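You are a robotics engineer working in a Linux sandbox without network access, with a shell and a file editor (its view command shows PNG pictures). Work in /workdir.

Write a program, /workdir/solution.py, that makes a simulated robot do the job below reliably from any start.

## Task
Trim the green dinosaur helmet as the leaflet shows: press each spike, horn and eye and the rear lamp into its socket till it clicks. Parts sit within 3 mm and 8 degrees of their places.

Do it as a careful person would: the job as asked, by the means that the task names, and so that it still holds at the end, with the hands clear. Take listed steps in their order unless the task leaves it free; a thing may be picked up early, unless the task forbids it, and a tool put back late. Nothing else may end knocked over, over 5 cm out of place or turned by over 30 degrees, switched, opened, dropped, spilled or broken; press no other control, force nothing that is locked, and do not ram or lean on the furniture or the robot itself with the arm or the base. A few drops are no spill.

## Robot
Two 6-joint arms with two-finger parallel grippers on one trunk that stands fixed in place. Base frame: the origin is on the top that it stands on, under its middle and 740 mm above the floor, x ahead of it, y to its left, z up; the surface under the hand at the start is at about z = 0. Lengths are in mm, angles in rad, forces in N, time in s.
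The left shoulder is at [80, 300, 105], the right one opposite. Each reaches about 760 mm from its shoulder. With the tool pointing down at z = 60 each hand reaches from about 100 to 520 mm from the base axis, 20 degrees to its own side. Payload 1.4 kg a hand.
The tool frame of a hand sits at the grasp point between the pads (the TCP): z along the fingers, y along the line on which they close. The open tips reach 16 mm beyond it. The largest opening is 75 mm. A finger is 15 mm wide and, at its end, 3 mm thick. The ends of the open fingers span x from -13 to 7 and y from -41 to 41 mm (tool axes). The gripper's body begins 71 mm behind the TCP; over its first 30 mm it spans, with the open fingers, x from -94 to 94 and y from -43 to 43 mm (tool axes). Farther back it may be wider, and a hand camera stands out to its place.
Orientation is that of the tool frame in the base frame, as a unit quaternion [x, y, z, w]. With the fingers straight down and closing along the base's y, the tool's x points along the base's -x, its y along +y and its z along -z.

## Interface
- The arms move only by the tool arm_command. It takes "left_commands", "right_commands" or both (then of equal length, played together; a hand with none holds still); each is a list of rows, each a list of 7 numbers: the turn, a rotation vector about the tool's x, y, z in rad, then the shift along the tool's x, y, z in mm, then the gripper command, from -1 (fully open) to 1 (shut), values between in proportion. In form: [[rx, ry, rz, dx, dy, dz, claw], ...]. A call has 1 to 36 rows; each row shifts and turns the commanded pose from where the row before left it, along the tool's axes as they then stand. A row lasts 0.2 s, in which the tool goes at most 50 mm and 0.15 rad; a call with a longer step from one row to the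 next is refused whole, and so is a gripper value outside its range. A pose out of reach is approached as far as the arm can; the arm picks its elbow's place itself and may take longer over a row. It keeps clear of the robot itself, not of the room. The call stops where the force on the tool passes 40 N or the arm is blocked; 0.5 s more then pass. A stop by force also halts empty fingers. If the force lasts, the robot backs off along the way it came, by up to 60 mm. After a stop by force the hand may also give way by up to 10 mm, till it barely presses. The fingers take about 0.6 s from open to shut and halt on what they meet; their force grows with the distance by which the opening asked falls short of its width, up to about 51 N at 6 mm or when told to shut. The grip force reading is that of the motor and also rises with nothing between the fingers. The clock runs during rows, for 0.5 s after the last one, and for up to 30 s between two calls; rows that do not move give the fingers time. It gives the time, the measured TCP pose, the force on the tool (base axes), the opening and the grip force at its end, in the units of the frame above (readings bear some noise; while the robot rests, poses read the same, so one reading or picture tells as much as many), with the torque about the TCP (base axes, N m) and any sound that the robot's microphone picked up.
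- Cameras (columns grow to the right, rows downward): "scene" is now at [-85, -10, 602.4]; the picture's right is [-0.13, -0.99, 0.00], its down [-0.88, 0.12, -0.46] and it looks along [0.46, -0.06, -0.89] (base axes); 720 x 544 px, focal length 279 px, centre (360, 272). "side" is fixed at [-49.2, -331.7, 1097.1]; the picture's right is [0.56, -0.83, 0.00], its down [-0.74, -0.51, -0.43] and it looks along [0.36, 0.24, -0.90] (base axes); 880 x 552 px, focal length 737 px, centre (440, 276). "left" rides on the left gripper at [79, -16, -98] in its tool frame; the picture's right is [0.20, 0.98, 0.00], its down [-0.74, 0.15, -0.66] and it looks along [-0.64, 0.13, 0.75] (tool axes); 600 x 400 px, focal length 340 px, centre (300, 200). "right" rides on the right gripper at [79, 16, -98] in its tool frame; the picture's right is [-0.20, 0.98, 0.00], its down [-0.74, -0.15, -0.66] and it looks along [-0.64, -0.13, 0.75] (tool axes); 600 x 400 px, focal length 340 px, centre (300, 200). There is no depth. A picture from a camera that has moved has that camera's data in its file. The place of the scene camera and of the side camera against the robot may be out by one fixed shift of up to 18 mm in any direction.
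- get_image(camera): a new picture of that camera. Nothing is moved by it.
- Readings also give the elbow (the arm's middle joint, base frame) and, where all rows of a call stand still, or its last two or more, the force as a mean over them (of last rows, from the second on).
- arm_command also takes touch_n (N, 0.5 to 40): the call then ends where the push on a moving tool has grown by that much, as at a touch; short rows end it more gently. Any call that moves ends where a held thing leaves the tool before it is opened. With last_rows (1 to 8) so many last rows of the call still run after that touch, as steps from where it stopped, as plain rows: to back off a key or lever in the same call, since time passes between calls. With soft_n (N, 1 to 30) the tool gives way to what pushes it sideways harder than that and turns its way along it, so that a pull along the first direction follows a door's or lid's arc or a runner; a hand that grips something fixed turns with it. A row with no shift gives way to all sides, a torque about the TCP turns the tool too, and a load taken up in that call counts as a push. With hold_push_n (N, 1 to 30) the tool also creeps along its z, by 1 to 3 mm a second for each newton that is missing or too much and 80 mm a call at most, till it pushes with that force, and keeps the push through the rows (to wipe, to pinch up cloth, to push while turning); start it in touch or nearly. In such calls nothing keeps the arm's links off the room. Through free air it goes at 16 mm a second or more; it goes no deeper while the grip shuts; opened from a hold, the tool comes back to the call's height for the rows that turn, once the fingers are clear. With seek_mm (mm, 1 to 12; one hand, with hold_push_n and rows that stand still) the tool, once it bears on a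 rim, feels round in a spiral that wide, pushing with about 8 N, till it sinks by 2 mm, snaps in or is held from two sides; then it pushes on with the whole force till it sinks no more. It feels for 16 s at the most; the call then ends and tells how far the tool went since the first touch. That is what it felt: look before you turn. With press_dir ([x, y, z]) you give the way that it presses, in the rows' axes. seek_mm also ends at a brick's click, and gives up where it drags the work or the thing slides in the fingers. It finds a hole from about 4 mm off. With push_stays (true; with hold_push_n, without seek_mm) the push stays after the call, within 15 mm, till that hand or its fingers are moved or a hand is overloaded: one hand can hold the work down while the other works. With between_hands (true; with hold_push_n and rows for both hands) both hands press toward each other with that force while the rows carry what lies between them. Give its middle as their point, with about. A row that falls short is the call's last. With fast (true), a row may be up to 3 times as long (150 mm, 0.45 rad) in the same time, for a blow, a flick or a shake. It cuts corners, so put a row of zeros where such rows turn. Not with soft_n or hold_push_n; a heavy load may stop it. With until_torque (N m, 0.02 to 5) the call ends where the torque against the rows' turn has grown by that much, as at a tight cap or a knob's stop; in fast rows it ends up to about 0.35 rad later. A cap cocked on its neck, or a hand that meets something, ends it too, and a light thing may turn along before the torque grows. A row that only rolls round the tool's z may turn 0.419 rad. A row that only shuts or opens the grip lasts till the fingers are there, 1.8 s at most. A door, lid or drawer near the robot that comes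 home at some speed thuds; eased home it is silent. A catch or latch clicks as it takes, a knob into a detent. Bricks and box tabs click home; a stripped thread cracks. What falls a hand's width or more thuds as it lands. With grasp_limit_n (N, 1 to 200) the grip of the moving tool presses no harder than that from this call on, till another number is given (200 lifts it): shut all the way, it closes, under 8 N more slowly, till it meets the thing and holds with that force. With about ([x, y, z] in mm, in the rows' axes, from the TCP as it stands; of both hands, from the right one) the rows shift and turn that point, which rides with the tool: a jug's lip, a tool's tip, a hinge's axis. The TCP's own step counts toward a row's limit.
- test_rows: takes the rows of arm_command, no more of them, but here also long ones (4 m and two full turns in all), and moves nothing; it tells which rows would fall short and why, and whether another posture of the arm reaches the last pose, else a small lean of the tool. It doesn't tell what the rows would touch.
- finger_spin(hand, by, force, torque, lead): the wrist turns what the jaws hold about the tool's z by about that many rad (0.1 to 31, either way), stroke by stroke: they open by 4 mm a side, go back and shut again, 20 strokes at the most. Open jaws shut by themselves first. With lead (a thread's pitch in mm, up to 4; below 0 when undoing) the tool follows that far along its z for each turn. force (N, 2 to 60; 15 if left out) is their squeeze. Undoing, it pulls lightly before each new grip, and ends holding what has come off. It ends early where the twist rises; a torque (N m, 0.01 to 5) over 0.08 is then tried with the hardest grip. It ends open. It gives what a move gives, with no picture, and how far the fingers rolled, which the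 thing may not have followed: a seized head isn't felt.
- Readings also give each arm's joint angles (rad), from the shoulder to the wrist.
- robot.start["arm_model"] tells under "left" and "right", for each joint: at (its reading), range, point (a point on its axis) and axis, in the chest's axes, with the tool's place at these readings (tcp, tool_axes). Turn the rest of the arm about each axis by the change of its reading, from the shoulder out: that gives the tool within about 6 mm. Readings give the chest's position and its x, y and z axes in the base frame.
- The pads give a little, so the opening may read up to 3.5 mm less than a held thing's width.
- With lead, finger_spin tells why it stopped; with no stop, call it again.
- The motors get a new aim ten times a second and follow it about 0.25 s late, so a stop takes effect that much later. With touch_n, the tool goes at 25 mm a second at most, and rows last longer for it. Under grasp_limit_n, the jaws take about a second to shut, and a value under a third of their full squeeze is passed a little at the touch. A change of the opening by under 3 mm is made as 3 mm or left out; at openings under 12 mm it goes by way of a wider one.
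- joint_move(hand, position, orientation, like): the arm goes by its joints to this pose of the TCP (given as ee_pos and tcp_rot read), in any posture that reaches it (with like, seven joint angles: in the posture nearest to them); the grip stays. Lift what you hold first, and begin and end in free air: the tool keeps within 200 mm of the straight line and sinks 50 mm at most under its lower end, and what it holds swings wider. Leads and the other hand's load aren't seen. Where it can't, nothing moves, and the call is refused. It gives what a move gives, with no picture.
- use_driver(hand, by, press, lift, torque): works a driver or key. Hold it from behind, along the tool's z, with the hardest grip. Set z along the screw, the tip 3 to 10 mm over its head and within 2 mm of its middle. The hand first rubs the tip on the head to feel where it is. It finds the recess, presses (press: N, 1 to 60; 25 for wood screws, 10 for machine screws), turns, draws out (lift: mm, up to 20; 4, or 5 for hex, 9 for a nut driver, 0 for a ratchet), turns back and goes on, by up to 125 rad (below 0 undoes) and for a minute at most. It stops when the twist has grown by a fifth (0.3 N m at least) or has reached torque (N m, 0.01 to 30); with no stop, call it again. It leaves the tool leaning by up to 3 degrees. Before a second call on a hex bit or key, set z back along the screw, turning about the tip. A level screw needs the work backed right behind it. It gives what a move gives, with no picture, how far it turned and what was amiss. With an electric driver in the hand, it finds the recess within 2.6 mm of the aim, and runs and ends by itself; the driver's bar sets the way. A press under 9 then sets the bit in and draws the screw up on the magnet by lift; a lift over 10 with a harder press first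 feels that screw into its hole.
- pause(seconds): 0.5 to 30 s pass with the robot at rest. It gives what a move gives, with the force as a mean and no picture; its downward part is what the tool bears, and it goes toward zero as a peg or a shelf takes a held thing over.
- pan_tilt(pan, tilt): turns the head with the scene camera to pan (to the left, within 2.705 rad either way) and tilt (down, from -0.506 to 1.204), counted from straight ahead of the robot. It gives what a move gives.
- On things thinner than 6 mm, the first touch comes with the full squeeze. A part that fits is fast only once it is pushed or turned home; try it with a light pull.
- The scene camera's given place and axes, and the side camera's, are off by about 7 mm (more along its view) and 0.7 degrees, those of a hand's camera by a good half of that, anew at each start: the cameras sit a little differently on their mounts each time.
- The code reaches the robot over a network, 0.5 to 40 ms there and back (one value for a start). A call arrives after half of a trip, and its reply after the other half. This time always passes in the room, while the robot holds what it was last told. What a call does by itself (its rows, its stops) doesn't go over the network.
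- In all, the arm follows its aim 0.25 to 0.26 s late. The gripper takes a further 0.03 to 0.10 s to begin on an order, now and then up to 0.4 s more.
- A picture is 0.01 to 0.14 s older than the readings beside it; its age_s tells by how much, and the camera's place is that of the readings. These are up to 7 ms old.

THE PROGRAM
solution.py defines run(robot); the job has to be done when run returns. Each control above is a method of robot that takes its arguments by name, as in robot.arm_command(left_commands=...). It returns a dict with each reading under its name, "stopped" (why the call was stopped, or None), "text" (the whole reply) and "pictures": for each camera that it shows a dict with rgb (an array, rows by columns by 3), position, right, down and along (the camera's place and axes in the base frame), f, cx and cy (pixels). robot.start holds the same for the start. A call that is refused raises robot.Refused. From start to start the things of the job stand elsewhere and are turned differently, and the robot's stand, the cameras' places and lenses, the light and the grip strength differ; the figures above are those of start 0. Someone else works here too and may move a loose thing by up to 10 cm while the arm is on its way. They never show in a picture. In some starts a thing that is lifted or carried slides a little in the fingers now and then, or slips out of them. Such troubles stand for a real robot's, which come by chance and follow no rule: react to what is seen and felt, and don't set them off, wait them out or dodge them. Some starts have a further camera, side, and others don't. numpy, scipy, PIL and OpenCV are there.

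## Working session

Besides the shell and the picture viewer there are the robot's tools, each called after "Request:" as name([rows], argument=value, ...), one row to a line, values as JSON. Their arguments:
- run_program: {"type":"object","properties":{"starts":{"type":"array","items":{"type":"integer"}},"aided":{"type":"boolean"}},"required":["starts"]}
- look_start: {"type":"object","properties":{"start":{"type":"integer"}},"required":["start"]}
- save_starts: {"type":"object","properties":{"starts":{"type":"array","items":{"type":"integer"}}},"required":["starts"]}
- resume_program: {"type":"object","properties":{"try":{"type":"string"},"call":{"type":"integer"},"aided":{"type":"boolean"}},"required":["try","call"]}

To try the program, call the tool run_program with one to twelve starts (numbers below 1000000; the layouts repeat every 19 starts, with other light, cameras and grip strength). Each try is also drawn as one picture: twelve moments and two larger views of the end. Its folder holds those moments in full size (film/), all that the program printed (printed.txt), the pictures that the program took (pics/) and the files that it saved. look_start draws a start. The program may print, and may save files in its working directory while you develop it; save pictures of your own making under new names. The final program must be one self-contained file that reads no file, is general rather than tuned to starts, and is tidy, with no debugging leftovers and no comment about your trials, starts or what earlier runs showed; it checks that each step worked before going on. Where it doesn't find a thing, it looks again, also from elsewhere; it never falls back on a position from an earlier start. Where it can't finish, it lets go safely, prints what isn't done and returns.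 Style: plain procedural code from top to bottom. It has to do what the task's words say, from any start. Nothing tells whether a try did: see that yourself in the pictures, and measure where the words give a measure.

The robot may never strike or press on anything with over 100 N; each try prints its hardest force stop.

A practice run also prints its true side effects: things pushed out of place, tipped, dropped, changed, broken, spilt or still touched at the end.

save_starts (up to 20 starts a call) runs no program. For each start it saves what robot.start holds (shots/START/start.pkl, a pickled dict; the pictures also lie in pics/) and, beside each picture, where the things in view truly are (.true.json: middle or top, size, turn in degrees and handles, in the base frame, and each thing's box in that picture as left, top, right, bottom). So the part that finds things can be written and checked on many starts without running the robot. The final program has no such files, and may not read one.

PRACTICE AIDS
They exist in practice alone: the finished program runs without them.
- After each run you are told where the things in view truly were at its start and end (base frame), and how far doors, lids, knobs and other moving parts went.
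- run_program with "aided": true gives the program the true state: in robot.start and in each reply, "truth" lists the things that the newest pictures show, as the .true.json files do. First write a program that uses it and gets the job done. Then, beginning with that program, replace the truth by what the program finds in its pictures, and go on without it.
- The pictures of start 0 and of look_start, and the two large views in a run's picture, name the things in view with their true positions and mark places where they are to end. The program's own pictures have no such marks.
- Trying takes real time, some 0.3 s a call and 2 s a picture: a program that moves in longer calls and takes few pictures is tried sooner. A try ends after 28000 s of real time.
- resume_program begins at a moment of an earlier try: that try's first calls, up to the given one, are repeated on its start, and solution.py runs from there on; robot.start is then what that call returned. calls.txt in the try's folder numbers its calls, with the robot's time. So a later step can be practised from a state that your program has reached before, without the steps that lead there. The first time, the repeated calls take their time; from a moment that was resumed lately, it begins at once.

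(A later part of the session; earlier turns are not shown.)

```bash
cd /workdir; cat src/s5_plan.py
```

```text
# ---------------------------------------------------------------- grips and regrips
# A grip is a tool pose in the part's frame. A station is a place where a part rests: a socket, a hole of a tray
# or a spot on the table. A part that can't go straight to its socket is gripped anew at stations on the way.

JOINT_STIFFNESS = np.array([80.0, 80.0, 80.0, 10.0, 10.0, 10.0]) * 1000
FINGER_GAP, BRUSH, HOVER, PUSH = 3.5, 5.0, 24.0, 22.0
PITCHES = np.radians(np.r_[np.arange(-60, 91, 5), np.arange(100, 300, 10)])


def pad_cost(faces, local):
    """How poorly a pad covers a face whose points lie like that in the tool's frame."""
    x, _, z = local.T
    inside = (z > 0) & (z < 16) & (x < FINGER_FRONT) & (x > np.maximum(finger_section(z)[0], -13))
    share = inside.sum() / min(len(x), 44)
    if share < (0.45 if faces.grade == FIRM else 0.33):
        return np.inf
    return 2.5 * max(1 - share, 0) + abs(faces.face[inside, 0].mean()) / 5 + 2.0 * (faces.grade == ROUGH)


def grips_of(kind):
    """Grips all round each closing axis; a positive pitch swings the camera toward the peg."""
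    grips, asides = [], np.arange(-10, 9, 1.5)
    for faces, pitch, depth in itertools.product(kind.pinches, PITCHES, np.arange(2, 24, 2.5)):
        R, points = rot(EY, -pitch) @ DOWN, np.insert(faces.face, 1, 0, axis=1)
        shifts = grid(asides, (0,), (depth,))
        tools = faces.T @ pose(R, points.mean(0) - shifts @ R.T)
        costs = np.array([pad_cost(faces, (points - points.mean(0)) @ R + shift) for shift in shifts])
        costs += abs(asides + 2) / 50
        above_foot = (apply(tools, FINGER_BALLS[:, :3])[..., 2] - FINGER_BALLS[:, 3]).min(1) > 0.4
        for k in {costs.argmin(), np.argmin(costs + 9 * ~above_foot * (faces.grade != ROUGH))}:
            if costs[k] < np.inf:
                grips.append((tools[k], faces.width, costs[k], pitch, faces.grade))
    return Record(**dict(zip(('T', 'width', 'cost', 'pitch', 'grade'), map(np.array, zip(*grips)))))


def resting(kind, R, place):
    """Pose of a part that rests in that attitude on a level surface, its middle over the place."""
    middle = R @ (0, 0, (kind.height - PEG) / 2)
    return pose(R, place - np.array([middle[0], middle[1], (corners(kind.shape) @ R[2]).min()]))


def push_angles(arm, q, point, force):
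    """How far the joints have to be asked beyond q to press at that point with that force."""
    moment = np.cross(point - forward(arm, q)[0][..., :3, 3], force)
    wrench = np.concatenate([moment, np.broadcast_to(force, moment.shape)], -1)
    return (wrench[..., None, :] @ jacobian(arm, q))[..., 0, :] / JOINT_STIFFNESS


def grip_balls(arm, width, gap=FINGER_GAP):
    """The hand with its fingers both open and shut on that width."""
    return np.r_[hand_balls(arm.side, width + 2 * gap), hand_balls(arm.side, width)[:2 * len(FINGER_BALLS)]]


def station(kind, T, holder=None, up=EZ, toll=0.0, socket=None):
    turns = 24 if kind.round else 2
    return Record(poses=T @ pose(rot(EZ, np.arange(turns) * 2 * np.pi / turns)), holder=holder, up=up, toll=toll,
                  socket=socket)


def blind_cost(arm, tools, pitch):
    """At a high pitch the hand's camera sees a hole edge-on; the other hand must then be free and near to watch."""
    shoulder = mounted(-arm.side).base[:3, 3]
    crowded, remote = norm(apply(tools, -WRIST_TO_TCP) - shoulder) < 290, norm(tools[:, :3, 3] - shoulder) > 720
    return 4.0 * (crowded | remote) * np.clip((pitch - 0.3) / 0.5, 0, 1)


def posture_cost(arm, q):
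    """Against a leaning wrist, a stretched or folded elbow, and postures near the robot's body or refused ones."""
    stand = clearance(*arm_balls(arm, q, hand_balls(arm.side, 40.0)), [body(ROBOT_STAND, np.eye(4))], 25.0, -np.inf)
    return (0.3 * (q[:, 4] - np.pi / 2) ** 2 + 5 * np.maximum(abs(q[:, 2] - 1.72) - 0.55, 0) ** 2
            + 2.5 * np.maximum(1 - np.minimum(stand, own_gap(arm, q)) / 25, 0) ** 2
            + 3 * np.exp(-(from_refused(arm, q) / 80) ** 2).sum(1))


def station_costs(arm, grips, chosen, stations, obstacles, brush=0.0):
    """Cost of each chosen grip at each station and in each of its equivalent poses; infinite where it can't be.

    At a price, the hand may come that much nearer to the obstacles than its margins allow, and brush them.
    """
    poses, up = np.array([s.poses for s in stations]), np.array([s.up for s in stations])
    costs = np.full((len(stations), len(grips.T), poses.shape[1]), np.inf, np.float32)
    lowest = grips.T[chosen] @ np.array([(84, 0, -105, 1), (-82, 0, -60, 1), (1.5, 0, 15, 1), (0, 0, -1, 0)]).T
    index = np.argwhere((np.einsum('spi,gik->sgpk', poses[..., 2, :], lowest) > (21, 15, 1, -0.2)).all(-1))
    index[:, 1] = np.flatnonzero(chosen)[index[:, 1]]
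    tools = poses[index[:, 0], index[:, 2]] @ grips.T[index[:, 1]]
    q = np.stack([inverse(arm, tools), inverse(arm, shifted(tools, HOVER * up[index[:, 0]]))], 1)
    leeway = grips.leeway[index[:, 1]]
    margin = joint_margin(arm, q).min(1) + leeway / 100
    for width in np.unique(grips.width):
        keep = np.flatnonzero((margin > 0.03) & (grips.width[index[:, 1]] == width))
        balls = grip_balls(arm, width)
        keep = keep[height_of(arm, q[keep, 0], balls) + leeway[keep] > 0]
        gap = np.full(len(keep), 6.0)
        for level in (0, 1):
            gap = np.minimum(gap, arm_clearance(arm, q[keep, level], balls, obstacles, 6.0, -2.0 - brush))
            free = gap + leeway[keep] + brush > 0
            keep, gap = keep[free], gap[free]
        slack, joints = margin[keep], q[keep, 0]
        if stations[0].socket is not None and len(keep):
            pressed = joints + push_angles(arm, joints, poses[0, 0, :3, 3], -PUSH * up[0])
            slack = np.minimum(slack, joint_margin(arm, pressed) + 0.03)
        cost = 0.8 * (1 - gap / 6) ** 2 + 3 * np.maximum(-gap - leeway[keep], 0) + posture_cost(arm, joints)
        cost += 1.5 * np.maximum(1 - slack / 0.2, 0) ** 2
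        if stations[0].holder is not None:
            cost += blind_cost(arm, tools[keep], grips.pitch[index[keep, 1]])
        costs[tuple(index[keep].T)] = np.where(slack > 0.02, cost, np.inf)
    return costs


def hole_stations(cell, part):
    """The free large holes of the trays, with the part turned in several ways."""
    others = [other.T[:3, 3] for other in cell.parts if other is not part and other.T is not None] + [(0, 0, 0)]
    yaws = [0.0] if part.kind.round else np.arange(12) * np.pi / 12
    return [station(part.kind, tray.T @ pose(rot(EZ, yaw), hole), tray, toll=2.0)
            for tray in cell.trays for hole in tray.holes for yaw in yaws
            if norm(others - apply(tray.T, hole)).min() > 35]


def room_at(cell, part, spots):
    """How far these spots on the table are from all but that part."""
    obstacles = surroundings(cell, part)
    return np.min([clearance(spots[:, None] + z * EZ, 0.0, obstacles, far=90, floor=-90) for z in (8, 150)], 0)


def open_spots(cell, part):
    """Some spots on the table, all round the helmet, that have room for a part."""
    spots = grid(np.arange(140, 520, 20), np.arange(-640, 420, 20), (0,))
    favourites = np.array([(190, 0), (190, -140), (200, 130), (330, 300), (500, 100), (230, -560), (480, -100)])
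    room = room_at(cell, part, spots)
    chosen = np.unique(np.argmax(room - 0.25 * norm(spots[:, :2] - favourites[:, None]), 1))
    return spots[chosen[room[chosen] > min(50, room[chosen].max() - 1)]]


def table_stations(cell, part):
    """The open spots, with the part lying in several directions."""
    kind = part.kind
    return [station(kind, resting(kind, rot(EZ, yaw) @ R, spot), toll=4.0 if kind.round else 2.5)
            for spot in open_spots(cell, part) for R in kind.lying for yaw in np.arange(12) * np.pi / 6]


def grips_for(cell, part, obstacles):
    """A part's grips and, for each arm, what they cost to take now; after setbacks the choice is varied."""
    if part.kind.grips is None:
        part.kind.grips = grips_of(part.kind)
    grips = Record(**{name: values.copy() for name, values in vars(part.kind.grips).items()})
    grips.cost += cell.random.uniform(0, 0.5 * min(cell.setbacks, 4), len(grips.T))
    (grips.leeway, grips.failed), start = np.zeros((2, len(grips.T))), station(part.kind, part.T)
    first = np.full((2, len(grips.T), len(start.poses)), np.inf)
    for a, arm in enumerate(cell.arms):
        if arm.held is part:
            grips.T[arm.grip], grips.leeway[arm.grip], first[a, arm.grip] = inv(arm.in_hand), 2.0, 0.0
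            grips.failed[arm.grip] = 2.0 * arm.failures ** 2
        elif other_arm(cell, arm).held is not part:
            first[a] = station_costs(arm, grips, grips.cost < np.inf, [start], guarded(cell, obstacles, 7.0), BRUSH)[0]
    return grips, start, first


def plan_transfer(cell, part, socket):
    """The first leg of the cheapest way to bring a part into the socket.

    Gives None where the part can't be gripped, and a leg without a station where no grip leads on.
    """
    obstacles, home = surroundings(cell, part), seat_of(cell, socket)
    grips, start, first = grips_for(cell, part, obstacles)
    if first.min() == np.inf:
        return None
    tiers = [(lambda: [station(part.kind, home, cell.helmet, home[:3, 2], socket=socket)], grips.grade == FIRM, 3.0),
             (lambda: hole_stations(cell, part), (abs(grips.pitch) < 1.1) & (grips.grade != ROUGH), 7.0),
             (lambda: table_stations(cell, part), (first.min((0, 2)) < np.inf) | (grips.grade != ROUGH), np.inf)]
    stations, costs = [], np.zeros((2, 0) + first.shape[1:], np.float32)
    for more, chosen, good_enough in tiers:
        new = more()
        if not new:
            continue
        stations += new
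        around = obstacles if new[0].socket else guarded(cell, obstacles, 6.0)
        costs = np.concatenate([costs, [station_costs(arm, grips, chosen, new, around) for arm in cell.arms]], 1)
        best, tolls = costs.min(-1), np.array([s.toll for s in stations])
        best[:, 0] += 0.6 * (grips.pitch - 0.45) ** 2 + grips.cost + grips.failed
        remaining = np.r_[0, np.full(len(stations) - 1, np.inf)]
        for _ in range(3):
            onward = (best + remaining[:, None]).min(1) + grips.cost
            remaining[1:] = (tolls + (best + onward[:, None]).min((0, 2)))[1:]
        total = best + remaining[:, None] + (first.min(-1) + grips.cost)[:, None]
        if total.min() < good_enough:
            a, s, g = np.unravel_index(total.argmin(), total.shape)
            return Record(part=part, arm=cell.arms[a], grip=g, cost=total.min(), station=stations[s],
                          start=start.poses[first[a, g].argmin()], goal=stations[s].poses[costs[a, s, g].argmin()])
    a, g, turn = np.unravel_index(np.argmin(first + grips.cost[:, None]), first.shape)
    return Record(part=part, arm=cell.arms[a], grip=g, cost=30.0, station=None, start=start.poses[turn])


def seat_of(cell, socket):
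    return cell.helmet.T @ socket.T
```

```bash
cd /workdir; cat src/s92_handle.py src/s93_job.py
```

```text
# ---------------------------------------------------------------- picking up
# arm.in_hand is the held part's pose in the tool's frame as last seen; arm.gripped is what it was when the fingers shut.

HELD_SPREAD = spread((0.015, 0.05, 0.015), (1.6, 0.3, 1.6))


def glide(cell, arm, goal, pace=6.0, free=True):
    """Move straight to a tool pose that is near."""
    T = tool_pose(arm)
    path = joints_for(arm, nudged(T, np.linspace(0, 1, 9)[1:, None] * step_between(T, goal)))
    if np.isnan(path).any():
        raise Setback('a pose is out of reach')
    follow(cell, arm, path, pace, free)


def settle(cell, arm, goal):
    """Glide to a pose and make up for the joints that stuck; gives what is left to go."""
    for _ in range(4):
        glide(cell, arm, goal)
        miss = norm(step_between(tool_pose(arm), goal)[3:])
        if miss < 1.1:
            break
    return miss


def anchor(cell, arm, view, thing, least_score):
    """Fit a thing in a close view and shift the arm's foot so that the hand stands to it as it is seen to.

    Gives whether the thing was there, or None where the view can't tell.
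    """
    before, found = view.C, fit(view, thing, cell.random, 700)
    if found.count < 25:
        return None
    if found.score > least_score:
        adopt(view, thing, found)
        correction = view.C @ inv(before)
        arm.base, view.hand.T = correction @ arm.base, correction @ view.hand.T
    return bool(found.score > least_score)


def close_look(cell, arm, fixtures, doubt=1.0):
    """A view that is placed by those of the fixtures that it shows. The helmet may have turned between its posts."""
    view = look(cell, arm)
    view.cov, view.placed, view.shaded = view.cov + doubt ** 2 * spread(0.008, 2.0), False, True
    for thing in fixtures:
        known = body(thing.shape, thing.T, spread(0.001, 0.3), stands_for=thing)
        if thing is cell.helmet:
            known.trim = [part for part in cell.parts if part.socket is not None]
            swing = lever(view.C[:3, 3] - thing.T[:3, 3])[:, 2] * 0.012
            view.cov = view.cov + np.outer(swing, swing)
        view.placed |= bool(anchor(cell, arm, view, known, 0.33 if len(fixtures) == 1 else 0.45))
    return view


def between_pads(arm, in_hand):
    """The nearest pose in the hand that the pads allow: they square a part up, but it may slide along them."""
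    planned = inv(arm.held.kind.grips.T[arm.grip])
    return nudged(planned, step_between(planned, in_hand) * (0, 1, 0, 1, 0, 1))


def holds_well(arm):
    return -4.5 < arm.opening - arm.held.kind.grips.width[arm.grip] < 2.0


def see_held(cell, arm, view):
    """Measure how the part sits in the hand; if it is not about where it was gripped, it has slid."""
    if not holds_well(arm):
        raise Setback(f'the {arm.held.kind.name} has slipped')
    part, turn = arm.held, block_diag(*[view.hand.T[:3, :3]] * 2)
    own, fits = Record(**{**vars(view), 'cov': spread(0.002, 0.4), 'shaded': True}), []
    for doubt in (1.0, 2.5, 5.0):
        cov = spread((1, doubt, 1), (doubt, 1, doubt)) @ HELD_SPREAD
        part.T, part.cov = view.hand.T @ arm.gripped, turn @ cov @ turn.T
        fits.append(fit(own, part, cell.random, int(500 * doubt)))
        if fits[-1].score > 0.62 or fits[-1].count < 15:
            break
    best = int(np.argmax([found.score - 0.11 * k for k, found in enumerate(fits)]))
    arm.sees_held = fits[best].score > 0.42 + 0.07 * best
    if arm.sees_held:
        arm.in_hand = inv(view.hand.T) @ fits[best].T
        arm.gripped = between_pads(arm, arm.in_hand) if best else arm.gripped
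    part.T = view.hand.T @ arm.in_hand


def widest_opening(cell, arm, part, tool, width):
    """As much room for the part as its neighbours leave."""
    q, obstacles = joints_for(arm, tool), surroundings(cell, part)
    for gap, need in ((8.0, 2.0), (6.5, 2.0), (5.0, 2.0), (FINGER_GAP, -1.5)):
        if clearance(*arm_balls(arm, q, grip_balls(arm, width, gap)), obstacles, floor=-FAR) > need:
            return width + 2 * gap
    return width + 5.0


def confirm_place(cell, arm, part, least_score):
    if anchor(cell, arm, close_look(cell, arm, cell.trays), part, least_score) is False:
        raise Setback(f'the {part.kind.name} is not where it was')


def pick(cell, plan):
    arm, part, grips = plan.arm, plan.part, plan.part.kind.grips
    part.T, grip, width = plan.start, grips.T[plan.grip], grips.width[plan.grip]
    park(cell, other_arm(cell, arm))
    opening = widest_opening(cell, arm, part, part.T @ grip, width)
    above = way_out(arm, part.T @ grip, EZ, hand_balls(arm.side, opening), obstacles_for(cell, arm))
    height = np.clip(4.0 * (len(above) - 1), HOVER, 48.0)
    travel(cell, arm, shifted(part.T @ grip, height * EZ), opening=opening, onward=height)
    part.cov, part.checked = spread((0.025, 0.025, 0.06), (2.5, 2.5, 0.7)), False
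    confirm_place(cell, arm, part, 0.45)
    glide(cell, arm, shifted(part.T @ grip, 13.0 * EZ))
    confirm_place(cell, arm, part, 0.42)
    if settle(cell, arm, part.T @ grip) > 4.5:
        raise Setback(f'the fingers do not get down beside the {part.kind.name}')
    in_hand = inv(tool_pose(arm)) @ part.T
    arm.held, arm.grip, arm.failures = part, plan.grip, 0
    arm.gripped = arm.in_hand = between_pads(arm, in_hand)
    set_opening(cell, arm, 0.0)
    if not holds_well(arm):
        set_opening(cell, arm, opening)
        arm.held = None
        raise Setback(f'the {part.kind.name} was not gripped squarely')
    glide(cell, arm, shifted(tool_pose(arm), HOVER * EZ), 8.0)
    see_held(cell, arm, look(cell, arm))


def plan_shove(cell, part, length):
    """An arm, its tool pose with the fingertips behind the part, and the level way toward more room."""
    points, count = apply(part.T, part.kind.probes), 3000
    middle = np.r_[points.mean(0)[:2], points[:, 2].min() + max(0.5 * np.ptp(points[:, 2]), 6.0)]
    ways = rot(EZ, cell.random.uniform(0, 2 * np.pi, count))[:, 0]
    leans = cell.random.normal(0, 0.35, (count, 3)) * (1, 1, 0)
    R = rot(leans) @ rot(EZ, cell.random.uniform(0, 2 * np.pi, count)) @ DOWN
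    reach = (points - middle) @ ways.T
    tools = pose(R, middle + ways * (reach.min(0) - 13)[:, None] - R @ (-1, 0, 15))
    ends = middle * (1, 1, 0) + length * ways
    remote = np.min([norm(ends - arm.base[:3, 3]) for arm in cell.arms], 0)
    worth = room_at(cell, part, ends) - 0.7 * np.ptp(reach, axis=0) - 0.3 * np.maximum(remote - 480, 0) - 8 * norm(leans)
    for share in (0.2, 0.6, 1.0):
        worth -= 1e3 * (clearance(points + 2 * EZ + share * length * ways[:, None], 0.0, cell.fixtures) < -2)
    obstacles, options = guarded(cell, surroundings(cell, part), 5.0), []
    for arm in cell.arms:
        shifts = [HOVER * EZ + 0 * ways] + [share * (length + 10) * ways for share in (0, 0.3, 0.65, 1)]
        q, balls = np.array([inverse(arm, shifted(tools, shift)) for shift in shifts]), hand_balls(arm.side, 3.0)
        keep = np.flatnonzero((joint_margin(arm, q).min(0) > 0.05) & (worth > -500))
        gap = np.minimum(arm_clearance(arm, q[:, keep], balls, obstacles, 8.0, -4.0).min(0),
                         arm_clearance(arm, q[:2, keep], balls, [part], 8.0, -4.0).min(0))
        worths = worth[keep] + 3 * gap - 6 * posture_cost(arm, q[1, keep])
        options += [(value, arm, k) for value, k in zip(worths[gap > 0], keep[gap > 0])]
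    if not options:
        raise Setback(f'no way to grip or to push the {part.kind.name}')
    _, arm, k = max(options, key=lambda option: option[0])
    return arm, inv(part.T) @ tools[k], ways[k]


def shove(cell, part, length=45.0):
    """Push a part that can't be gripped as it lies toward more room; one that stands on edge falls flat."""
    arm, behind, way = plan_shove(cell, part, length)
    park(cell, other_arm(cell, arm))
    travel(cell, arm, shifted(part.T @ behind, HOVER * EZ), opening=3.0, onward=HOVER)
    part.cov, part.checked = spread((0.025, 0.025, 0.06), (2.5, 2.5, 0.7)), False
    confirm_place(cell, arm, part, 0.35)
    settle(cell, arm, part.T @ behind)
    end, part.T = shifted(part.T @ behind, (length + 10) * way), shifted(part.T, length * way)
    glide(cell, arm, end, 5.0, free=False)
    ease(cell, arm)
    glide(cell, arm, shifted(tool_pose(arm), HOVER * EZ - 6.0 * way))


# ---------------------------------------------------------------- putting in

def peg_end(arm, goal):
    """Where the end of the held part's peg is, in the frame of its goal."""
    return apply(inv(goal) @ tool_pose(arm) @ arm.in_hand, -PEG * EZ)


def tool_for(arm, goal, place):
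    """Tool pose that brings the end of the peg to that place in the frame of its goal."""
    return goal @ pose(p=place + PEG * EZ) @ inv(arm.in_hand)


def watch_pose(cell, arm, goal):
    """Tool pose from which the other hand sees the held part over its hole, across the line of sight of its own."""
    watcher, tool, target = other_arm(cell, arm), tool_for(arm, goal, 3.0 * EZ), goal[:3, 3]
    sight = unit(target - (tool @ camera_mount(arm.side, arm.errors))[:3, 3])
    directions = unit(cell.random.normal(0, 1, (500, 3)) + 0.7 * goal[:3, 2])
    distances = cell.random.uniform(200, 370, 500)
    eyes = target + distances[:, None] * directions
    blockers = surroundings(cell, arm.held) + list(arm_in_sight(arm, joints_for(arm, tool)))
    costs = distances / 250 + 3 * (directions @ sight) ** 2 + 2 * np.maximum(0.4 - directions @ goal[:3, 2], 0)
    for points in (arm.held.kind.probes, grid((-3, 3), (-2, 2), (-PEG, -5))):
        costs += 2 * hidden_share(eyes, apply(tool @ arm.in_hand, points), blockers)
    seated = arm_body(arm, joints_for(arm, tool_for(arm, goal, -PEG * EZ)), 35.0)
    return best_eye(watcher, target, eyes, costs, obstacles_for(cell, watcher) + [seated], 22.0)


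def call_watcher(cell, arm, goal):
    """Bring the other hand's camera near; gives whether that could be done."""
    for _ in range(3):
        watch, cost = watch_pose(cell, arm, goal)
        if cost > 7.0:
            break
        try:
            travel(cell, other_arm(cell, arm), watch, opening=75.0)
            return True
        except Setback as setback:
            print('Looking for another view:', setback)
    return False


def see_peg(cell, arm, holder, watched, doubt=1.0):
    """Measure the held part against its holder; gives whether the other hand's camera could confirm it."""
    view, part = close_look(cell, arm, [holder], doubt), arm.held
    see_held(cell, arm, view)
    second = close_look(cell, other_arm(cell, arm), [holder]) if watched else view
    if not (view.placed or second.placed):
        raise Setback('the hole is not to be seen')
    if second is view or not second.placed:
        return False
    first, depth = part.T, np.r_[0, 0, 0, 4.0 * unit(part.T[:3, 3] - view.C[:3, 3])]
    part.cov = spread(0.025, 0.9 if view.placed and arm.sees_held else 2.5) + np.outer(depth, depth)
    found = fit(second, part, cell.random, 700)
    if found.count < 20 or found.score < 0.5:
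        return False
    adopt(second, part, found, camera=False)
    arm.base = shifted(arm.base, part.T[:3, 3] - first[:3, 3])
    arm.in_hand, arm.sees_held = inv(tool_pose(arm)) @ part.T, True
    return True


def see_landing(cell, arm, holder, goal, watched):
    """Where the peg has got to. An arm that presses on something bends, so its readings don't tell."""
    base = arm.base
    see_peg(cell, arm, holder, watched, doubt=1.8)
    landing, arm.base = peg_end(arm, goal), base
    return landing


def press(cell, arm, up, depth, force):
    """Aim that much deeper against up, and press with that much more force, unless the part has clicked."""
    take_up(cell, arm)
    q = true_joints(arm)
    deeper = np.linalg.solve(jacobian(arm, q), np.r_[0, 0, 0, -depth * up])
    harder = push_angles(arm, q, (tool_pose(arm) @ arm.in_hand)[:3, 3], -force * up)
    try:
        if not cell.clicked:
            send(cell, arm, arm.aim + np.linspace(0, 1, 4)[1:, None] * (deeper + harder))
    except Setback as setback:
        print('While pressing:', setback)


def ease(cell, arm):
    """Stop pressing."""
    if arm.aim is not None:
        send(cell, arm, np.linspace(arm.aim, arm.q + arm.droop, 4)[1:])


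def enter(cell, arm, holder, goal):
    """Lower the peg into its hole.

    Pictures leave the peg's place unsure, above all along a single line of sight. The errors are samples of that
    doubt; each landing on the rim tells how high the rim is and where the hole is not.
    """
    see_held(cell, arm, close_look(cell, arm, [holder]))
    watched, up = call_watcher(cell, arm, goal), goal[:3, 2]
    see_peg(cell, arm, holder, watched)
    glide(cell, arm, tool_for(arm, goal, 7.0 * EZ))
    sight = unit((inv(goal) @ tool_pose(arm) @ camera_mount(arm.side, arm.errors))[:3, 3])
    depth_doubt = 0.7 if see_peg(cell, arm, holder, watched) else 2.2
    errors = cell.random.normal(0, 0.8, (2000, 3)) + depth_doubt * cell.random.standard_t(4, (2000, 1)) * sight
    spots = grid(*[np.arange(-7, 7.1, 0.5)] * 2, (0,))
    hits = np.exp(-0.5 * (norm(spots[:, None, :2] + errors[:, :2]) / 1.2) ** 2)
    chances, drift = np.ones(len(errors)), np.zeros(3)
    for _ in range(10):
        aim, rim = spots[np.argmax(hits @ chances)], -np.average(errors[:, 2], weights=chances)
        settle(cell, arm, tool_for(arm, goal, aim - drift + (rim + 4.0) * EZ))
        glide(cell, arm, tool_for(arm, goal, aim - drift + (rim - 3.5) * EZ), 5.0, free=False)
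        for force, inside in ((3.0, 1.7), (5.0, 4.5)):
            press(cell, arm, up, 4.0, force)
            landing = see_landing(cell, arm, holder, goal, watched)
            if landing[2] > rim - inside and not cell.clicked:
                break
        else:
            return
        truly = landing + errors
        chances *= (np.exp(-0.5 * (truly[:, 2] / 0.8) ** 2) + 0.02) * (1 - 0.85 * np.exp(-norm(truly[:, :2]) ** 2 / 2))
        drift += 0.4 * np.clip(landing - aim, -3, 3) * (1, 1, 0)
        ease(cell, arm)
        glide(cell, arm, tool_for(arm, goal, aim - drift + (landing[2] + 7.0) * EZ))
        see_peg(cell, arm, holder, watched)
    raise Setback('the peg did not find its hole')


def seat(cell, arm, station, goal):
    """Bring the held part home: down onto a tray, or into a socket with more and more force until it clicks."""
    cell.clicked = False
    try:
        enter(cell, arm, station.holder, goal)
        if station.socket is not None:
            for force in (6.0, 4.0, 4.0, 4.0, 4.0):
                press(cell, arm, station.up, 0.3, force)
            if not cell.clicked:
                raise Setback(f'the {arm.held.kind.name} did not click')
    except Setback:
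        if not cell.clicked:
            ease(cell, arm)
            raise
    arm.held.socket = station.socket


def let_go(cell, arm):
    """Open the hand and draw it off the part."""
    ease(cell, arm)
    part, tool = arm.held, tool_pose(arm)
    width = max(arm.opening + 1, part.kind.grips.width[arm.grip])
    set_opening(cell, arm, widest_opening(cell, arm, part, tool, width))
    part.T = tool @ arm.in_hand if part.socket is None else seat_of(cell, part.socket)
    part.cov, part.checked, arm.held = RESTING_SPREAD, False, None
    glide(cell, arm, shifted(tool, HOVER * arm.way_up))


def deliver(cell, plan):
    arm, part, goal, station = plan.arm, plan.part, plan.goal, plan.station
    arm.failures += 1
    park(cell, other_arm(cell, arm))
    travel(cell, arm, shifted(goal, HOVER * station.up) @ inv(arm.in_hand), station.up, onward=HOVER)
    if station.holder is None:
        see_held(cell, arm, close_look(cell, arm, cell.trays + [cell.helmet]))
        glide(cell, arm, shifted(goal, 5.0 * EZ) @ inv(arm.in_hand))
        glide(cell, arm, shifted(goal, -3.0 * EZ) @ inv(arm.in_hand), 3.0, free=False)
        let_go(cell, arm)
    else:
        seat(cell, arm, station, goal)
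        let_go(cell, arm)
        part.T, part.checked = goal, True
    park(cell, other_arm(cell, arm))


def set_down(cell, arm):
    """Put what the hand holds on an open spot, however it sits in the fingers; the hand leans, so a blade falls flat."""
    part, balls = arm.held, tool_balls(arm)
    turns = grid(np.arange(12) * np.pi / 6, (0.0,) if part.kind.round else (-0.7, 0.7))
    R = rot(EZ, turns[:, 0]) @ rot(EX, turns[:, 1]) @ DOWN
    heights = 1.0 - (R[:, 2] @ balls[:, :3].T - balls[:, 3]).min(1)
    tools = pose(R, open_spots(cell, part)[:, None] + heights[:, None] * EZ).reshape(-1, 4, 4)
    park(cell, other_arm(cell, arm))
    q = np.array([inverse(arm, shifted(tools, -back * tools[:, :3, 2])) for back in (0, HOVER)])
    keep = np.flatnonzero(joint_margin(arm, q).min(0) > 0.08)
    if not len(keep):
        raise Setback(f'no spot to put the {part.kind.name} down')
    room = arm_clearance(arm, q[:, keep], balls, obstacles_for(cell, arm), 25.0, -FAR).min(0)
    goal = tools[keep[np.argmax(room - 6 * posture_cost(arm, q[0, keep]))]]
    travel(cell, arm, shifted(goal, -HOVER * goal[:3, 2]), -goal[:3, 2], onward=HOVER)
    glide(cell, arm, goal, 4.0, free=False)
    let_go(cell, arm)
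    lose(part)


# ---------------------------------------------------------------- the job

def open_sockets(cell, kind):
    return [socket for socket in cell.sockets
            if socket.kind is kind and not any(part.socket is socket for part in cell.parts)]


def loose_parts(cell, kind=None):
    return [part for part in cell.parts if part.socket is None and kind in (None, part.kind)]


def next_pair(cell, kind):
    """The part to fit next and its socket, from the pairing that is the cheapest in all."""
    lost = [part for part in lost_parts(cell) if part.last_place is not None or part.kind is kind]
    if lost:
        search(cell, lost, near=lost[0].last_place)
        for part in lost:
            part.last_place = None
    parts, sockets = [part for part in loose_parts(cell, kind) if part.T is not None], open_sockets(cell, kind)
    if not parts:
        raise Setback(f'no loose {kind.name} was found')
    if len(sockets) == 1:
        return parts[0], sockets[0]
    costs = np.array([[getattr(plan_transfer(cell, part, socket), 'cost', 40.0) for socket in sockets] for part in parts])
    p, s = np.unravel_index(np.argmin(1.01 * costs + costs[::-1, ::-1] * (len(parts) - 1)), costs.shape)
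    return parts[p], sockets[s]


def move_part(cell, part, socket):
    """Bring a part one station nearer to its socket."""
    if all(arm.held is not part for arm in cell.arms):
        if not part.checked:
            inspect(cell, part)
        plan, part.misses = plan_transfer(cell, part, socket), part.misses + 1
        if plan is None or part.misses % 5 == 0:
            shove(cell, part)
            return
        pick(cell, plan)
        part.misses = 0
    plan = plan_transfer(cell, part, socket)
    if plan.station is None:
        set_down(cell, plan.arm)
    else:
        deliver(cell, plan)


def free_hands(cell, patience):
    """After a setback: give up a part that is home, gone from the hand, held askew or has failed too often."""
    for arm in cell.arms:
        part = arm.held
        if part is None:
            continue
        if part.socket is not None:
            let_go(cell, arm)
        elif arm.opening < 2.0:
            part.T, arm.held = tool_pose(arm) @ arm.in_hand, None
            lose(part)
        elif not holds_well(arm) or arm.failures >= (patience if arm.sees_held else min(patience, 1)):
            set_down(cell, arm)


def fit_kind(cell, kind):
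    """Fit all parts of a kind; gives whether that was done."""
    cell.setbacks, part, socket = 0, None, None
    for arm in cell.arms:
        arm.refused = arm.refused[:0]
    for _ in range(60):
        try:
            free_hands(cell, patience=3)
            if not open_sockets(cell, kind):
                return True
            if part is None or part.socket is not None or part.T is None:
                part, socket = next_pair(cell, kind)
            move_part(cell, part, socket)
        except Setback as setback:
            print('Trying again:', setback)
            cell.setbacks += 1
            if cell.setbacks > 24:
                break
    return not open_sockets(cell, kind)


def finish(cell):
    """Put down what is still held, draw both hands back and tell what isn't done."""
    for _ in range(3):
        try:
            free_hands(cell, patience=0)
            for arm in cell.arms:
                park(cell, arm)
            break
        except Setback as setback:
            print('While drawing back:', setback)
    missing = [socket.kind.name for kind in KINDS for socket in open_sockets(cell, kind)]
    print('Not fitted: ' + ', '.join(missing) if missing else 'All parts have clicked into their sockets.')


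def run(robot):
    cell = Record(robot=robot, arms=[new_arm(name, robot.start) for name in SIDES], fixtures=[], clicked=False,
                  setbacks=0, random=np.random.default_rng(0),
                  sockets=[Record(kind=kind, T=T @ pose(p=SEAT * EZ)) for kind, T in STEPS],
                  parts=[body(kind.shape, None, kind=kind, socket=None, last_place=None, misses=0)
                         for kind, _ in STEPS])
    try:
        survey(cell)
        for kind in KINDS:
            if not fit_kind(cell, kind):
                break
    except Setback as setback:
        print('Stopping:', setback)
    finish(cell)
```

```bash
cd /workdir; cat src/s2_shapes.py src/s3_room.py
```

```text
# ---------------------------------------------------------------- shapes
# A shape is a list of convex pieces. A flat piece (a mark) is only seen; a solid one also stands in the way.

AROUND = unit(np.delete(grid(*[(-1, 0, 1)] * 3), 13, 0))


def solid(points, paint=None):
    hull = ConvexHull(points)
    a, b, c = hull.points[hull.simplices].transpose(1, 0, 2)
    normals = hull.equations[np.argsort(-norm(np.cross(b - a, c - a))), :3]
    normals = np.r_[normals, AROUND]
    normals = normals[np.unique(np.round(normals * 3.4), axis=0, return_index=True)[1]]
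    face, corner = np.nonzero(hull.neighbors > np.arange(len(a))[:, None])
    ends = hull.simplices[face[:, None], (corner[:, None] + (1, 2)) % 3]
    points = hull.points[hull.vertices]
    return Record(points=points, paint=paint, facing=None, normals=normals, reach=(points @ normals.T).max(0),
                  edges=hull.points[ends], faces=hull.equations[np.c_[face, hull.neighbors[face, corner]]])


def mark(points, facing, paint):
    return Record(points=points, paint=paint, facing=facing, edges=np.stack([points, np.roll(points, 1, 0)], 1))


def flat(T, outline):
    return apply(T, stack((outline, 0)))


def rounded(half_x, half_y, radius):
    """Outline of a rectangle with round corners."""
    rim = circle(16) @ rot(EZ, np.pi / 16)[:2, :2]
    return np.sign(rim) * (half_x - radius, half_y - radius) + rim * radius * 1.02


def stack(*layers):
    """Corners of a body from its outlines at several heights."""
    return np.vstack([np.c_[outline, np.full(len(outline), z)] for outline, z in layers])


def turned(*profile):
    return stack(*[(circle(24) * radius, z) for radius, z in profile])


def box(low, high):
    return grid(*zip(low, high))


def solids(shape):
    return [piece for piece in shape if piece.facing is None]


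def corners(shape):
    return np.vstack([piece.points for piece in solids(shape)])


def body(shape, T, cov=None, pad=0.0, **more):
    """A shape at a pose, with the covariance of that pose; as an obstacle it counts as thicker by pad."""
    return Record(shape=shape, T=T, cov=cov, pad=pad, **more)


# A part's origin is the middle of its foot, its peg points along -z and x is to lie along the crest.
PEG, SEAT = 11.0, 1.0


def tab(paint):
    return solid(stack((rounded(5.0, 1.8, 0.01), 0), (rounded(5.0, 1.8, 0.01), 1 - PEG),
                       (rounded(4.4, 1.2, 0.01), -PEG)), paint)


def peg(paint):
    return solid(turned((2.85, 0), (2.85, 1 - PEG), (2.2, -PEG)), paint)


def slab(half_x, half_y, bottom, top, bevel, paint):
    wide, narrow = rounded(half_x, half_y, 3.1), rounded(half_x - bevel, half_y - bevel, 2.1)
    return solid(stack((narrow, bottom), (wide, bottom + bevel), (wide, top - bevel), (narrow, top)), paint)


FIRM, FAIR, ROUGH = 0, 1, 2


def pinch(turn, width, across, along, grade=FIRM, tilt=0.0, middle=(0, 0, 0)):
    """Two opposite faces: how they are turned about the peg, their distance and the points where pads may bear.

    A firm pinch presses a part home, a fair one sets it into a tray and a rough one only lays it down elsewhere.
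    """
    return Record(T=pose(rot(EY, tilt) @ rot(EZ, turn), middle), width=width, face=grid(across, along), grade=grade)


def part_kind(name, tint, height, shape, rests, lying, pinches, is_round=False):
    """Rests are the attitudes in which a part may be found, lying those in which it may be put down."""
    points = corners(shape)
    endwise = pinch(np.pi / 2, height + PEG, (-1, 1), (-1, 1), ROUGH, np.pi / 2, (0, 0, (height - PEG) / 2))
    return Record(name=name, tint=tint, height=height, shape=shape, rests=rests, lying=lying, round=is_round,
                  pinches=pinches + [endwise], probes=np.unique(points[(points @ AROUND.T).argmax(0)], axis=0),
                  grips=None)


def spike_kind(name, paint, shoulder, height):
    def profile(inset):
        sides = grid((inset - 13.5, 13.5 - inset), (inset, shoulder))
        return np.r_[sides, circle(12)[:7] * (4.0 - inset) + (0, height - 4.0)]

    blade = stack((profile(0.7), -6.0), (profile(0), -5.3), (profile(0), 5.3), (profile(0.7), 6.0))[:, [0, 2, 1]]
    slant = np.arctan2(13.5, height - 4 - shoulder) - np.arcsin(4 / np.hypot(13.5, height - 4 - shoulder))
    faces = pinch(0.0, 12.0, np.arange(-12, 13, 2), np.arange(1, height, 2))
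    faces.face = faces.face[abs(faces.face[:, 0]) < 12.6 - (faces.face[:, 1] - shoulder) * np.tan(slant)]
    pinches = [faces, pinch(np.pi / 2, 27.0, np.arange(-5, 6, 2), np.arange(1.5, shoulder, 2), FAIR)]
    for side in (1, -1):
        normal, corner = np.array([side * np.cos(slant), 0, np.sin(slant)]), -13.2 * side * EX
        width = normal @ ((13.5 * side, 0, shoulder) - corner)
        pinches.append(pinch(np.pi / 2, width, np.arange(-5, 6, 2), (-1, 1, 3), ROUGH, -side * slant,
                             corner + normal * width / 2))
    rests = [rot(EX, np.pi / 2), rot(EY, np.pi / 2 + slant), rot(EY, np.pi / 2)]
    return part_kind(name, paint, height, [solid(blade, paint), tab(paint)], rests, rests[:1], pinches)


def horn_kind():
    cone = turned((9.4, 0), (9.45, 15.4), (8.56, 20), (6.64, 28), (3.94, 35.5), (2.7, 38))
    rests = [rot(EY, np.radians(tilt)) for tilt in (0, 68, 90, 102)]
    return part_kind('horn', 'pale', 38.0, [solid(cone, 'cream'), peg('cream')], rests, rests[2:3],
                     [pinch(0.0, 18.9, (-1, 1), np.arange(2, 16, 2))], is_round=True)


def eye_kind():
    ball = turned((13.25, 0), (13.4, 9), (13.04, 13), (11.22, 16.5), (8.0, 19.6))
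    shape = [solid(ball, 'white'), peg('white'), mark(turned((7.05, 19.2)), EZ, 'black')]
    rests = [rot(EY, np.radians(tilt)) for tilt in (0, 47, 91, 99, 180)]
    return part_kind('eye', 'pale', 19.6, shape, rests, rests[2:3],
                     [pinch(0.0, 26.7, (-1, 1), np.arange(2, 13, 2))], is_round=True)


def lamp_kind():
    shape = [slab(10.8, 20.6, 0, 8.7, 1.3, 'black'), slab(9.4, 19.1, 8.7, 17.2, 1.9, 'red'), tab('black')]
    rests = [np.eye(3), rot(EX, np.radians(28)), rot(EY, np.pi / 2), rot(EX, np.pi / 2), rot(EX, np.pi)]
    pinches = [pinch(turn, width - narrower, np.arange(-7, 8, 2), np.arange(low, low + 7, 2), grade)
               for turn, width in ((0.0, 41.2), (np.pi / 2, 21.6))
               for narrower, low, grade in ((0.0, 2, FIRM), (2.0, 9, ROUGH))]
    return part_kind('lamp', 'red', 17.2, shape, rests, rests[2:4], pinches)


TALL, MEDIUM = spike_kind('tall spike', 'purple', 16.5, 40.2), spike_kind('medium spike', 'orange', 12.7, 32.5)
SMALL, HORN, EYE, LAMP = spike_kind('small spike', 'yellow', 9.6, 25.5), horn_kind(), eye_kind(), lamp_kind()
KINDS = [TALL, MEDIUM, SMALL, HORN, EYE, LAMP]

# The helmet's origin is on the table under its middle; its teeth are at -x. The steps are in the leaflet's order.
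SHELL_AXES, SHELL_MIDDLE = np.array([116.8, 94.8, 112.9]), np.array([0.0, 0.0, 26.9])
CREST = [pose(rot(EY, tilt), (x, 0, z)) for x, z, tilt in [
    (-81.32, 109.86, -0.75), (-55.67, 127.61, -0.48), (-26.03, 138.2, -0.21), (5.54, 140.88, 0.04),
    (36.73, 135.44, 0.30), (65.26, 122.27, 0.57), (91.75, 99.3, 0.87)]]
STEPS = ([(TALL, CREST[2]), (TALL, CREST[3]), (MEDIUM, CREST[1]), (MEDIUM, CREST[4]),
          (SMALL, CREST[0]), (SMALL, CREST[5])]
         + [(HORN, frame((-35.35, 46.75 * side, 120.87), (-0.35, 0.69 * side, 1))) for side in (1, -1)]
         + [(EYE, frame((-84.21, 41.53 * side, 90.33), (-1.26, 0.91 * side, 1))) for side in (1, -1)]
         + [(LAMP, CREST[6])])
VENTS = [((22.34, 54.68, 115.35), (0.180, 0.652, 0.737), (-0.966, 0.258, 0.008), 23.38),
         ((71.01, 35.75, 105.17), (0.590, 0.430, 0.683), (0.598, -0.801, -0.013), 12.12),
         ((-20.56, 79.05, 83.79), (-0.152, 0.882, 0.445), (-0.985, -0.171, 0.002), 25.49),
         ((49.08, 73.89, 76.72), (0.371, 0.839, 0.398), (-0.916, 0.402, 0.006), 25.38)]


def helmet_shape():
    rings = [(np.cos(a) * circle(72) * SHELL_AXES[:2], np.sin(a) * SHELL_AXES[2])
             for a in np.radians(np.arange(5, 90, 5))]
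    rim = circle(36) * (SHELL_AXES[:2] + 1.5)
    shape = [solid(stack(*rings) + SHELL_MIDDLE, 'green'), solid(stack((rim, 14), (rim, 40)))]
    for kind, T in STEPS:
        shape.append(mark(flat(T, circle(16) * 4.13 if kind.round else rounded(6.37, 3.07, 0.5)), T[:3, 2], 'socket'))
    for (middle, normal, along, length), side in itertools.product(VENTS, (1, -1)):
        T = frame(*np.array([middle, normal, along]) * (1, side, 1))
        rays = flat(T, rounded(length, 4.94, 3.84)) - SHELL_MIDDLE
        rays = np.linspace(rays, np.roll(rays, -1, 0), 4, endpoint=False, axis=1).reshape(-1, 3)
        shape.append(mark(SHELL_MIDDLE + rays / norm(rays / (SHELL_AXES + 0.15))[:, None], T[:3, 2], 'vent'))
    return shape


HELMET = helmet_shape()
JIG = [solid(box((-137.8, -118.1, 0), (137.8, 118.1, 14.5)))]
JIG += [solid(turned((10, 0), (10, 36)) + (x, y, 0)) for x, y in grid((-89, 89), (-77, 77))]
TRAY_TOP, TRAY_HALF = 18.0, (69.8, 104.7)
TRAY_HOLES = grid((-37.5, 37.5), (-70, 0, 70), (TRAY_TOP,))
TRAY = [solid(box((-69.8, -104.7, 0), (69.8, 104.7, TRAY_TOP)), 'blue')]
LEAFLET_FACE, LEAFLET_HALF = pose(rot(EY, -1.095), (-28.5, 0, 133)), (149.5, 210.0)
LEAFLET = [solid(apply(LEAFLET_FACE, box((-149.5, -210, -3), (149.5, 210, 0))), 'paper'),
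           solid([(x, y, z) for x, z in ((-85, 0), (45, 255), (97, 0)) for y in (-205, 205)])]
ROBOT_STAND = [solid(turned((48, 0), (48, 90))), solid(np.r_[turned((30, 0)), turned((30, 560)) - (90, 0, 0)]),
               solid(turned((80, 520), (80, 680)) - (90, 0, 0))]
ROBOT_STAND += [solid(points + (60, 300 * side, 0)) for side in (1, -1)
                for points in (box((-42, -104, 0), (42, 104, 16)), turned((48, 0), (56, 135)))]


# ---------------------------------------------------------------- clearance
# The arm is a set of balls (x, y, z, radius) whose radii include a safety margin.

# A finger's sections from the tip back: depth, back edge, inner face and outer face.
FINGER = np.array([(16.7, -6.9, 0.1, 2.85), (3.2, -19.0, 0.1, 5.33), (-10.7, -31.4, 0.9, 7.7),
                   (-45.0, -60.5, 3.0, 22.0), (-56.0, -84.0, 3.0, 25.0), (-66.0, -94.0, 3.0, 25.0)])
FINGER_FRONT = 4.1
GRIPPER_BALLS = np.r_[np.c_[grid((-82, -57, -32, -7), (-30, 0, 30), (-83,)), np.full(12, 18)],
                      [(-44, 0, z, 37) for z in (-115, -145, -175)],
                      [(x, 0, z, r) for x, z, r in ((5, -130, 16), (30, -122, 17), (55, -114, 20), (84, -105, 22))]]
HAND_CORNERS = np.r_[grid((0,), (-38, 38), (8,)), grid((-40,), (-48, 48), (-30,)), grid((-88, 0), (-55, 55), (-62,)),
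                     [(84, 0, -108)]]
FAR = 40.0


def finger_section(z):
    """Back edge and thickness of a finger at that depth."""
    depth, back, _, thickness = FINGER[::-1].T
    return np.interp(z, depth, back), np.interp(z, depth, thickness)


def finger_balls():
    balls = []
    for z in (15, 10, 4, -3, -12, -24, -38, -56):
        back, thickness = finger_section(z)
        radius = thickness / 2
        balls += [(x, radius, z, radius + 0.8 + (15 - z) * 0.05)
                  for x in np.linspace(FINGER_FRONT + 1 - radius, back + radius, 3 if z > 5 else 4)]
    return np.array(balls)


FINGER_BALLS = finger_balls()


def hand_shape(opening):
    """The fingers and the palm as the hand's own camera sees them."""
    sections = [grid((back, FINGER_FRONT), (opening / 2 + inner, opening / 2 + outer), (z,))
                for z, back, inner, outer in FINGER]
    pieces = [solid(np.vstack(sections[first:last]) * (1, side, 1), paint)
              for first, last, paint in ((0, 3, 'black'), (2, 4, 'black'), (3, 6, None)) for side in (1, -1)]
    return pieces + [solid(box((-94, -70, -90), (9, 70, -60)))]


def hand_balls(side, opening):
    finger = FINGER_BALLS + (0, opening / 2, 0, 0)
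    gripper = GRIPPER_BALLS.copy()
    gripper[:, 1] -= side * 0.2 * np.maximum(gripper[:, 0], 0)
    return np.r_[finger, finger * (1, -1, 1, 1), gripper]


def arm_balls(arm, q, tool_balls):
    """Middles and radii of the balls of an arm, from the tool's to those of the upper arm."""
    T, links = forward(arm, q)
    blend = [(0, 0, 0, 1), (0, 0, 0.5, 0.5)] + [(0, t, 1 - t, 0) for t in np.linspace(0, 1, 6)]
    blend += [(t, 1 - t, 0, 0) for t in (0.2, 0.42)]
    radii = [46, 46, 46, 42, 42, 46, 52, 56, 50, 46]
    return np.concatenate([apply(T, tool_balls[:, :3]), blend @ links], -2), np.r_[tool_balls[:, 3], radii]


def clearance(middles, radii, obstacles, far=FAR, floor=0.0):
    """Least gap between each set of balls and the table or the obstacles, up to far."""
    centres = middles.reshape(-1, 3).astype(np.float32)
    radius = np.broadcast_to(radii, middles.shape[:-1]).ravel().astype(np.float32)
    gaps = np.minimum(centres[:, 2] - radius - floor, far)
    x, y, z, reach = *np.ascontiguousarray(centres.T), radius + far
    for thing in obstacles:
        for piece in solids(thing.shape):
            placed = apply(thing.T, piece.points)
            low, high = placed.min(0) - thing.pad, placed.max(0) + thing.pad
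            near = np.flatnonzero(z - reach < high[2])
            for axis, values in enumerate((x, y)):
                near = near[abs(values[near] - (low + high)[axis] / 2) < (high - low)[axis] / 2 + reach[near]]
            if len(near):
                normals = (piece.normals @ thing.T[:3, :3].T).astype(np.float32)
                levels = (piece.reach + thing.pad + normals @ thing.T[:3, 3]).astype(np.float32)
                gaps[near] = np.minimum(gaps[near], (normals @ centres[near].T - levels[:, None]).max(0) - radius[near])
    return gaps.reshape(middles.shape[:-1]).min(-1)


def from_refused(arm, q):
    """How far these joint angles are from each posture that the robot would not take."""
    return norm((q[..., None, :] - arm.refused) * JOINT_LEVERS)


def own_gap(arm, q):
    """Gap between a hand and its own upper arm, or between the arm and a refused posture."""
    T, links = forward(arm, q)
    points, upper = apply(T, HAND_CORNERS) - links[..., :1, :], links[..., 1:2, :] - links[..., :1, :]
    along = np.clip((points * upper).sum(-1, keepdims=True) / UPPER_ARM ** 2, 0, 1)
    return np.minimum(norm(points - along * upper).min(-1) - 66, from_refused(arm, q).min(-1, initial=np.inf) - 20)


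def arm_clearance(arm, q, tool_balls, obstacles, far=FAR, floor=0.0):
    """As clearance, for an arm at these true joint angles."""
    return np.minimum(clearance(*arm_balls(arm, q, tool_balls), obstacles, far, floor), own_gap(arm, q))


def gaps_apart(arm, q, tool_balls, groups, far):
    """The gaps to the table, to the arm itself and to each group of obstacles, side by side."""
    middles, radii = arm_balls(arm, q, tool_balls)
    return np.stack([clearance(middles, radii, [], np.inf), np.minimum(own_gap(arm, q), far)]
                    + [clearance(middles, radii, group, far, -np.inf) for group in groups], -1)


def grouped(arm, q, tool_balls, obstacles, near):
    """Each obstacle that is near the arm in one of these postures by itself, and all the others together."""
    gaps = gaps_apart(arm, q, tool_balls, [[thing] for thing in obstacles], near).min(0)[2:]
    return ([[thing] for thing, gap in zip(obstacles, gaps) if gap < near]
            + [[thing for thing, gap in zip(obstacles, gaps) if gap >= near]])


def arm_body(arm, q, margin):
    """An arm as an obstacle."""
    middles, radii = arm_balls(arm, q, hand_balls(arm.side, 75.0))
    middles, radii = np.r_[middles, [arm.base[:3, 3]]], np.r_[radii, 50.0] + margin
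    skin = middles[:, None] + radii[:, None, None] * AROUND
    groups = [skin[:-18], skin[-18:-15], skin[-15:-11], skin[-11:-8], skin[-9:-3], skin[-4:]]
    return body([solid(group.reshape(-1, 3)) for group in groups], np.eye(4))


def surroundings(cell, without=None):
    return [thing for thing in cell.fixtures + cell.parts if thing is not without and thing.T is not None]


def guarded(cell, obstacles, pad):
    """The obstacles with a pad round the helmet and its trim: it is light and tips at a touch."""
    return [body(thing.shape, thing.T, pad=pad) if thing is cell.helmet or getattr(thing, 'socket', None) else thing
            for thing in obstacles]


def other_arm(cell, arm):
    return cell.arms[arm is cell.arms[0]]
```

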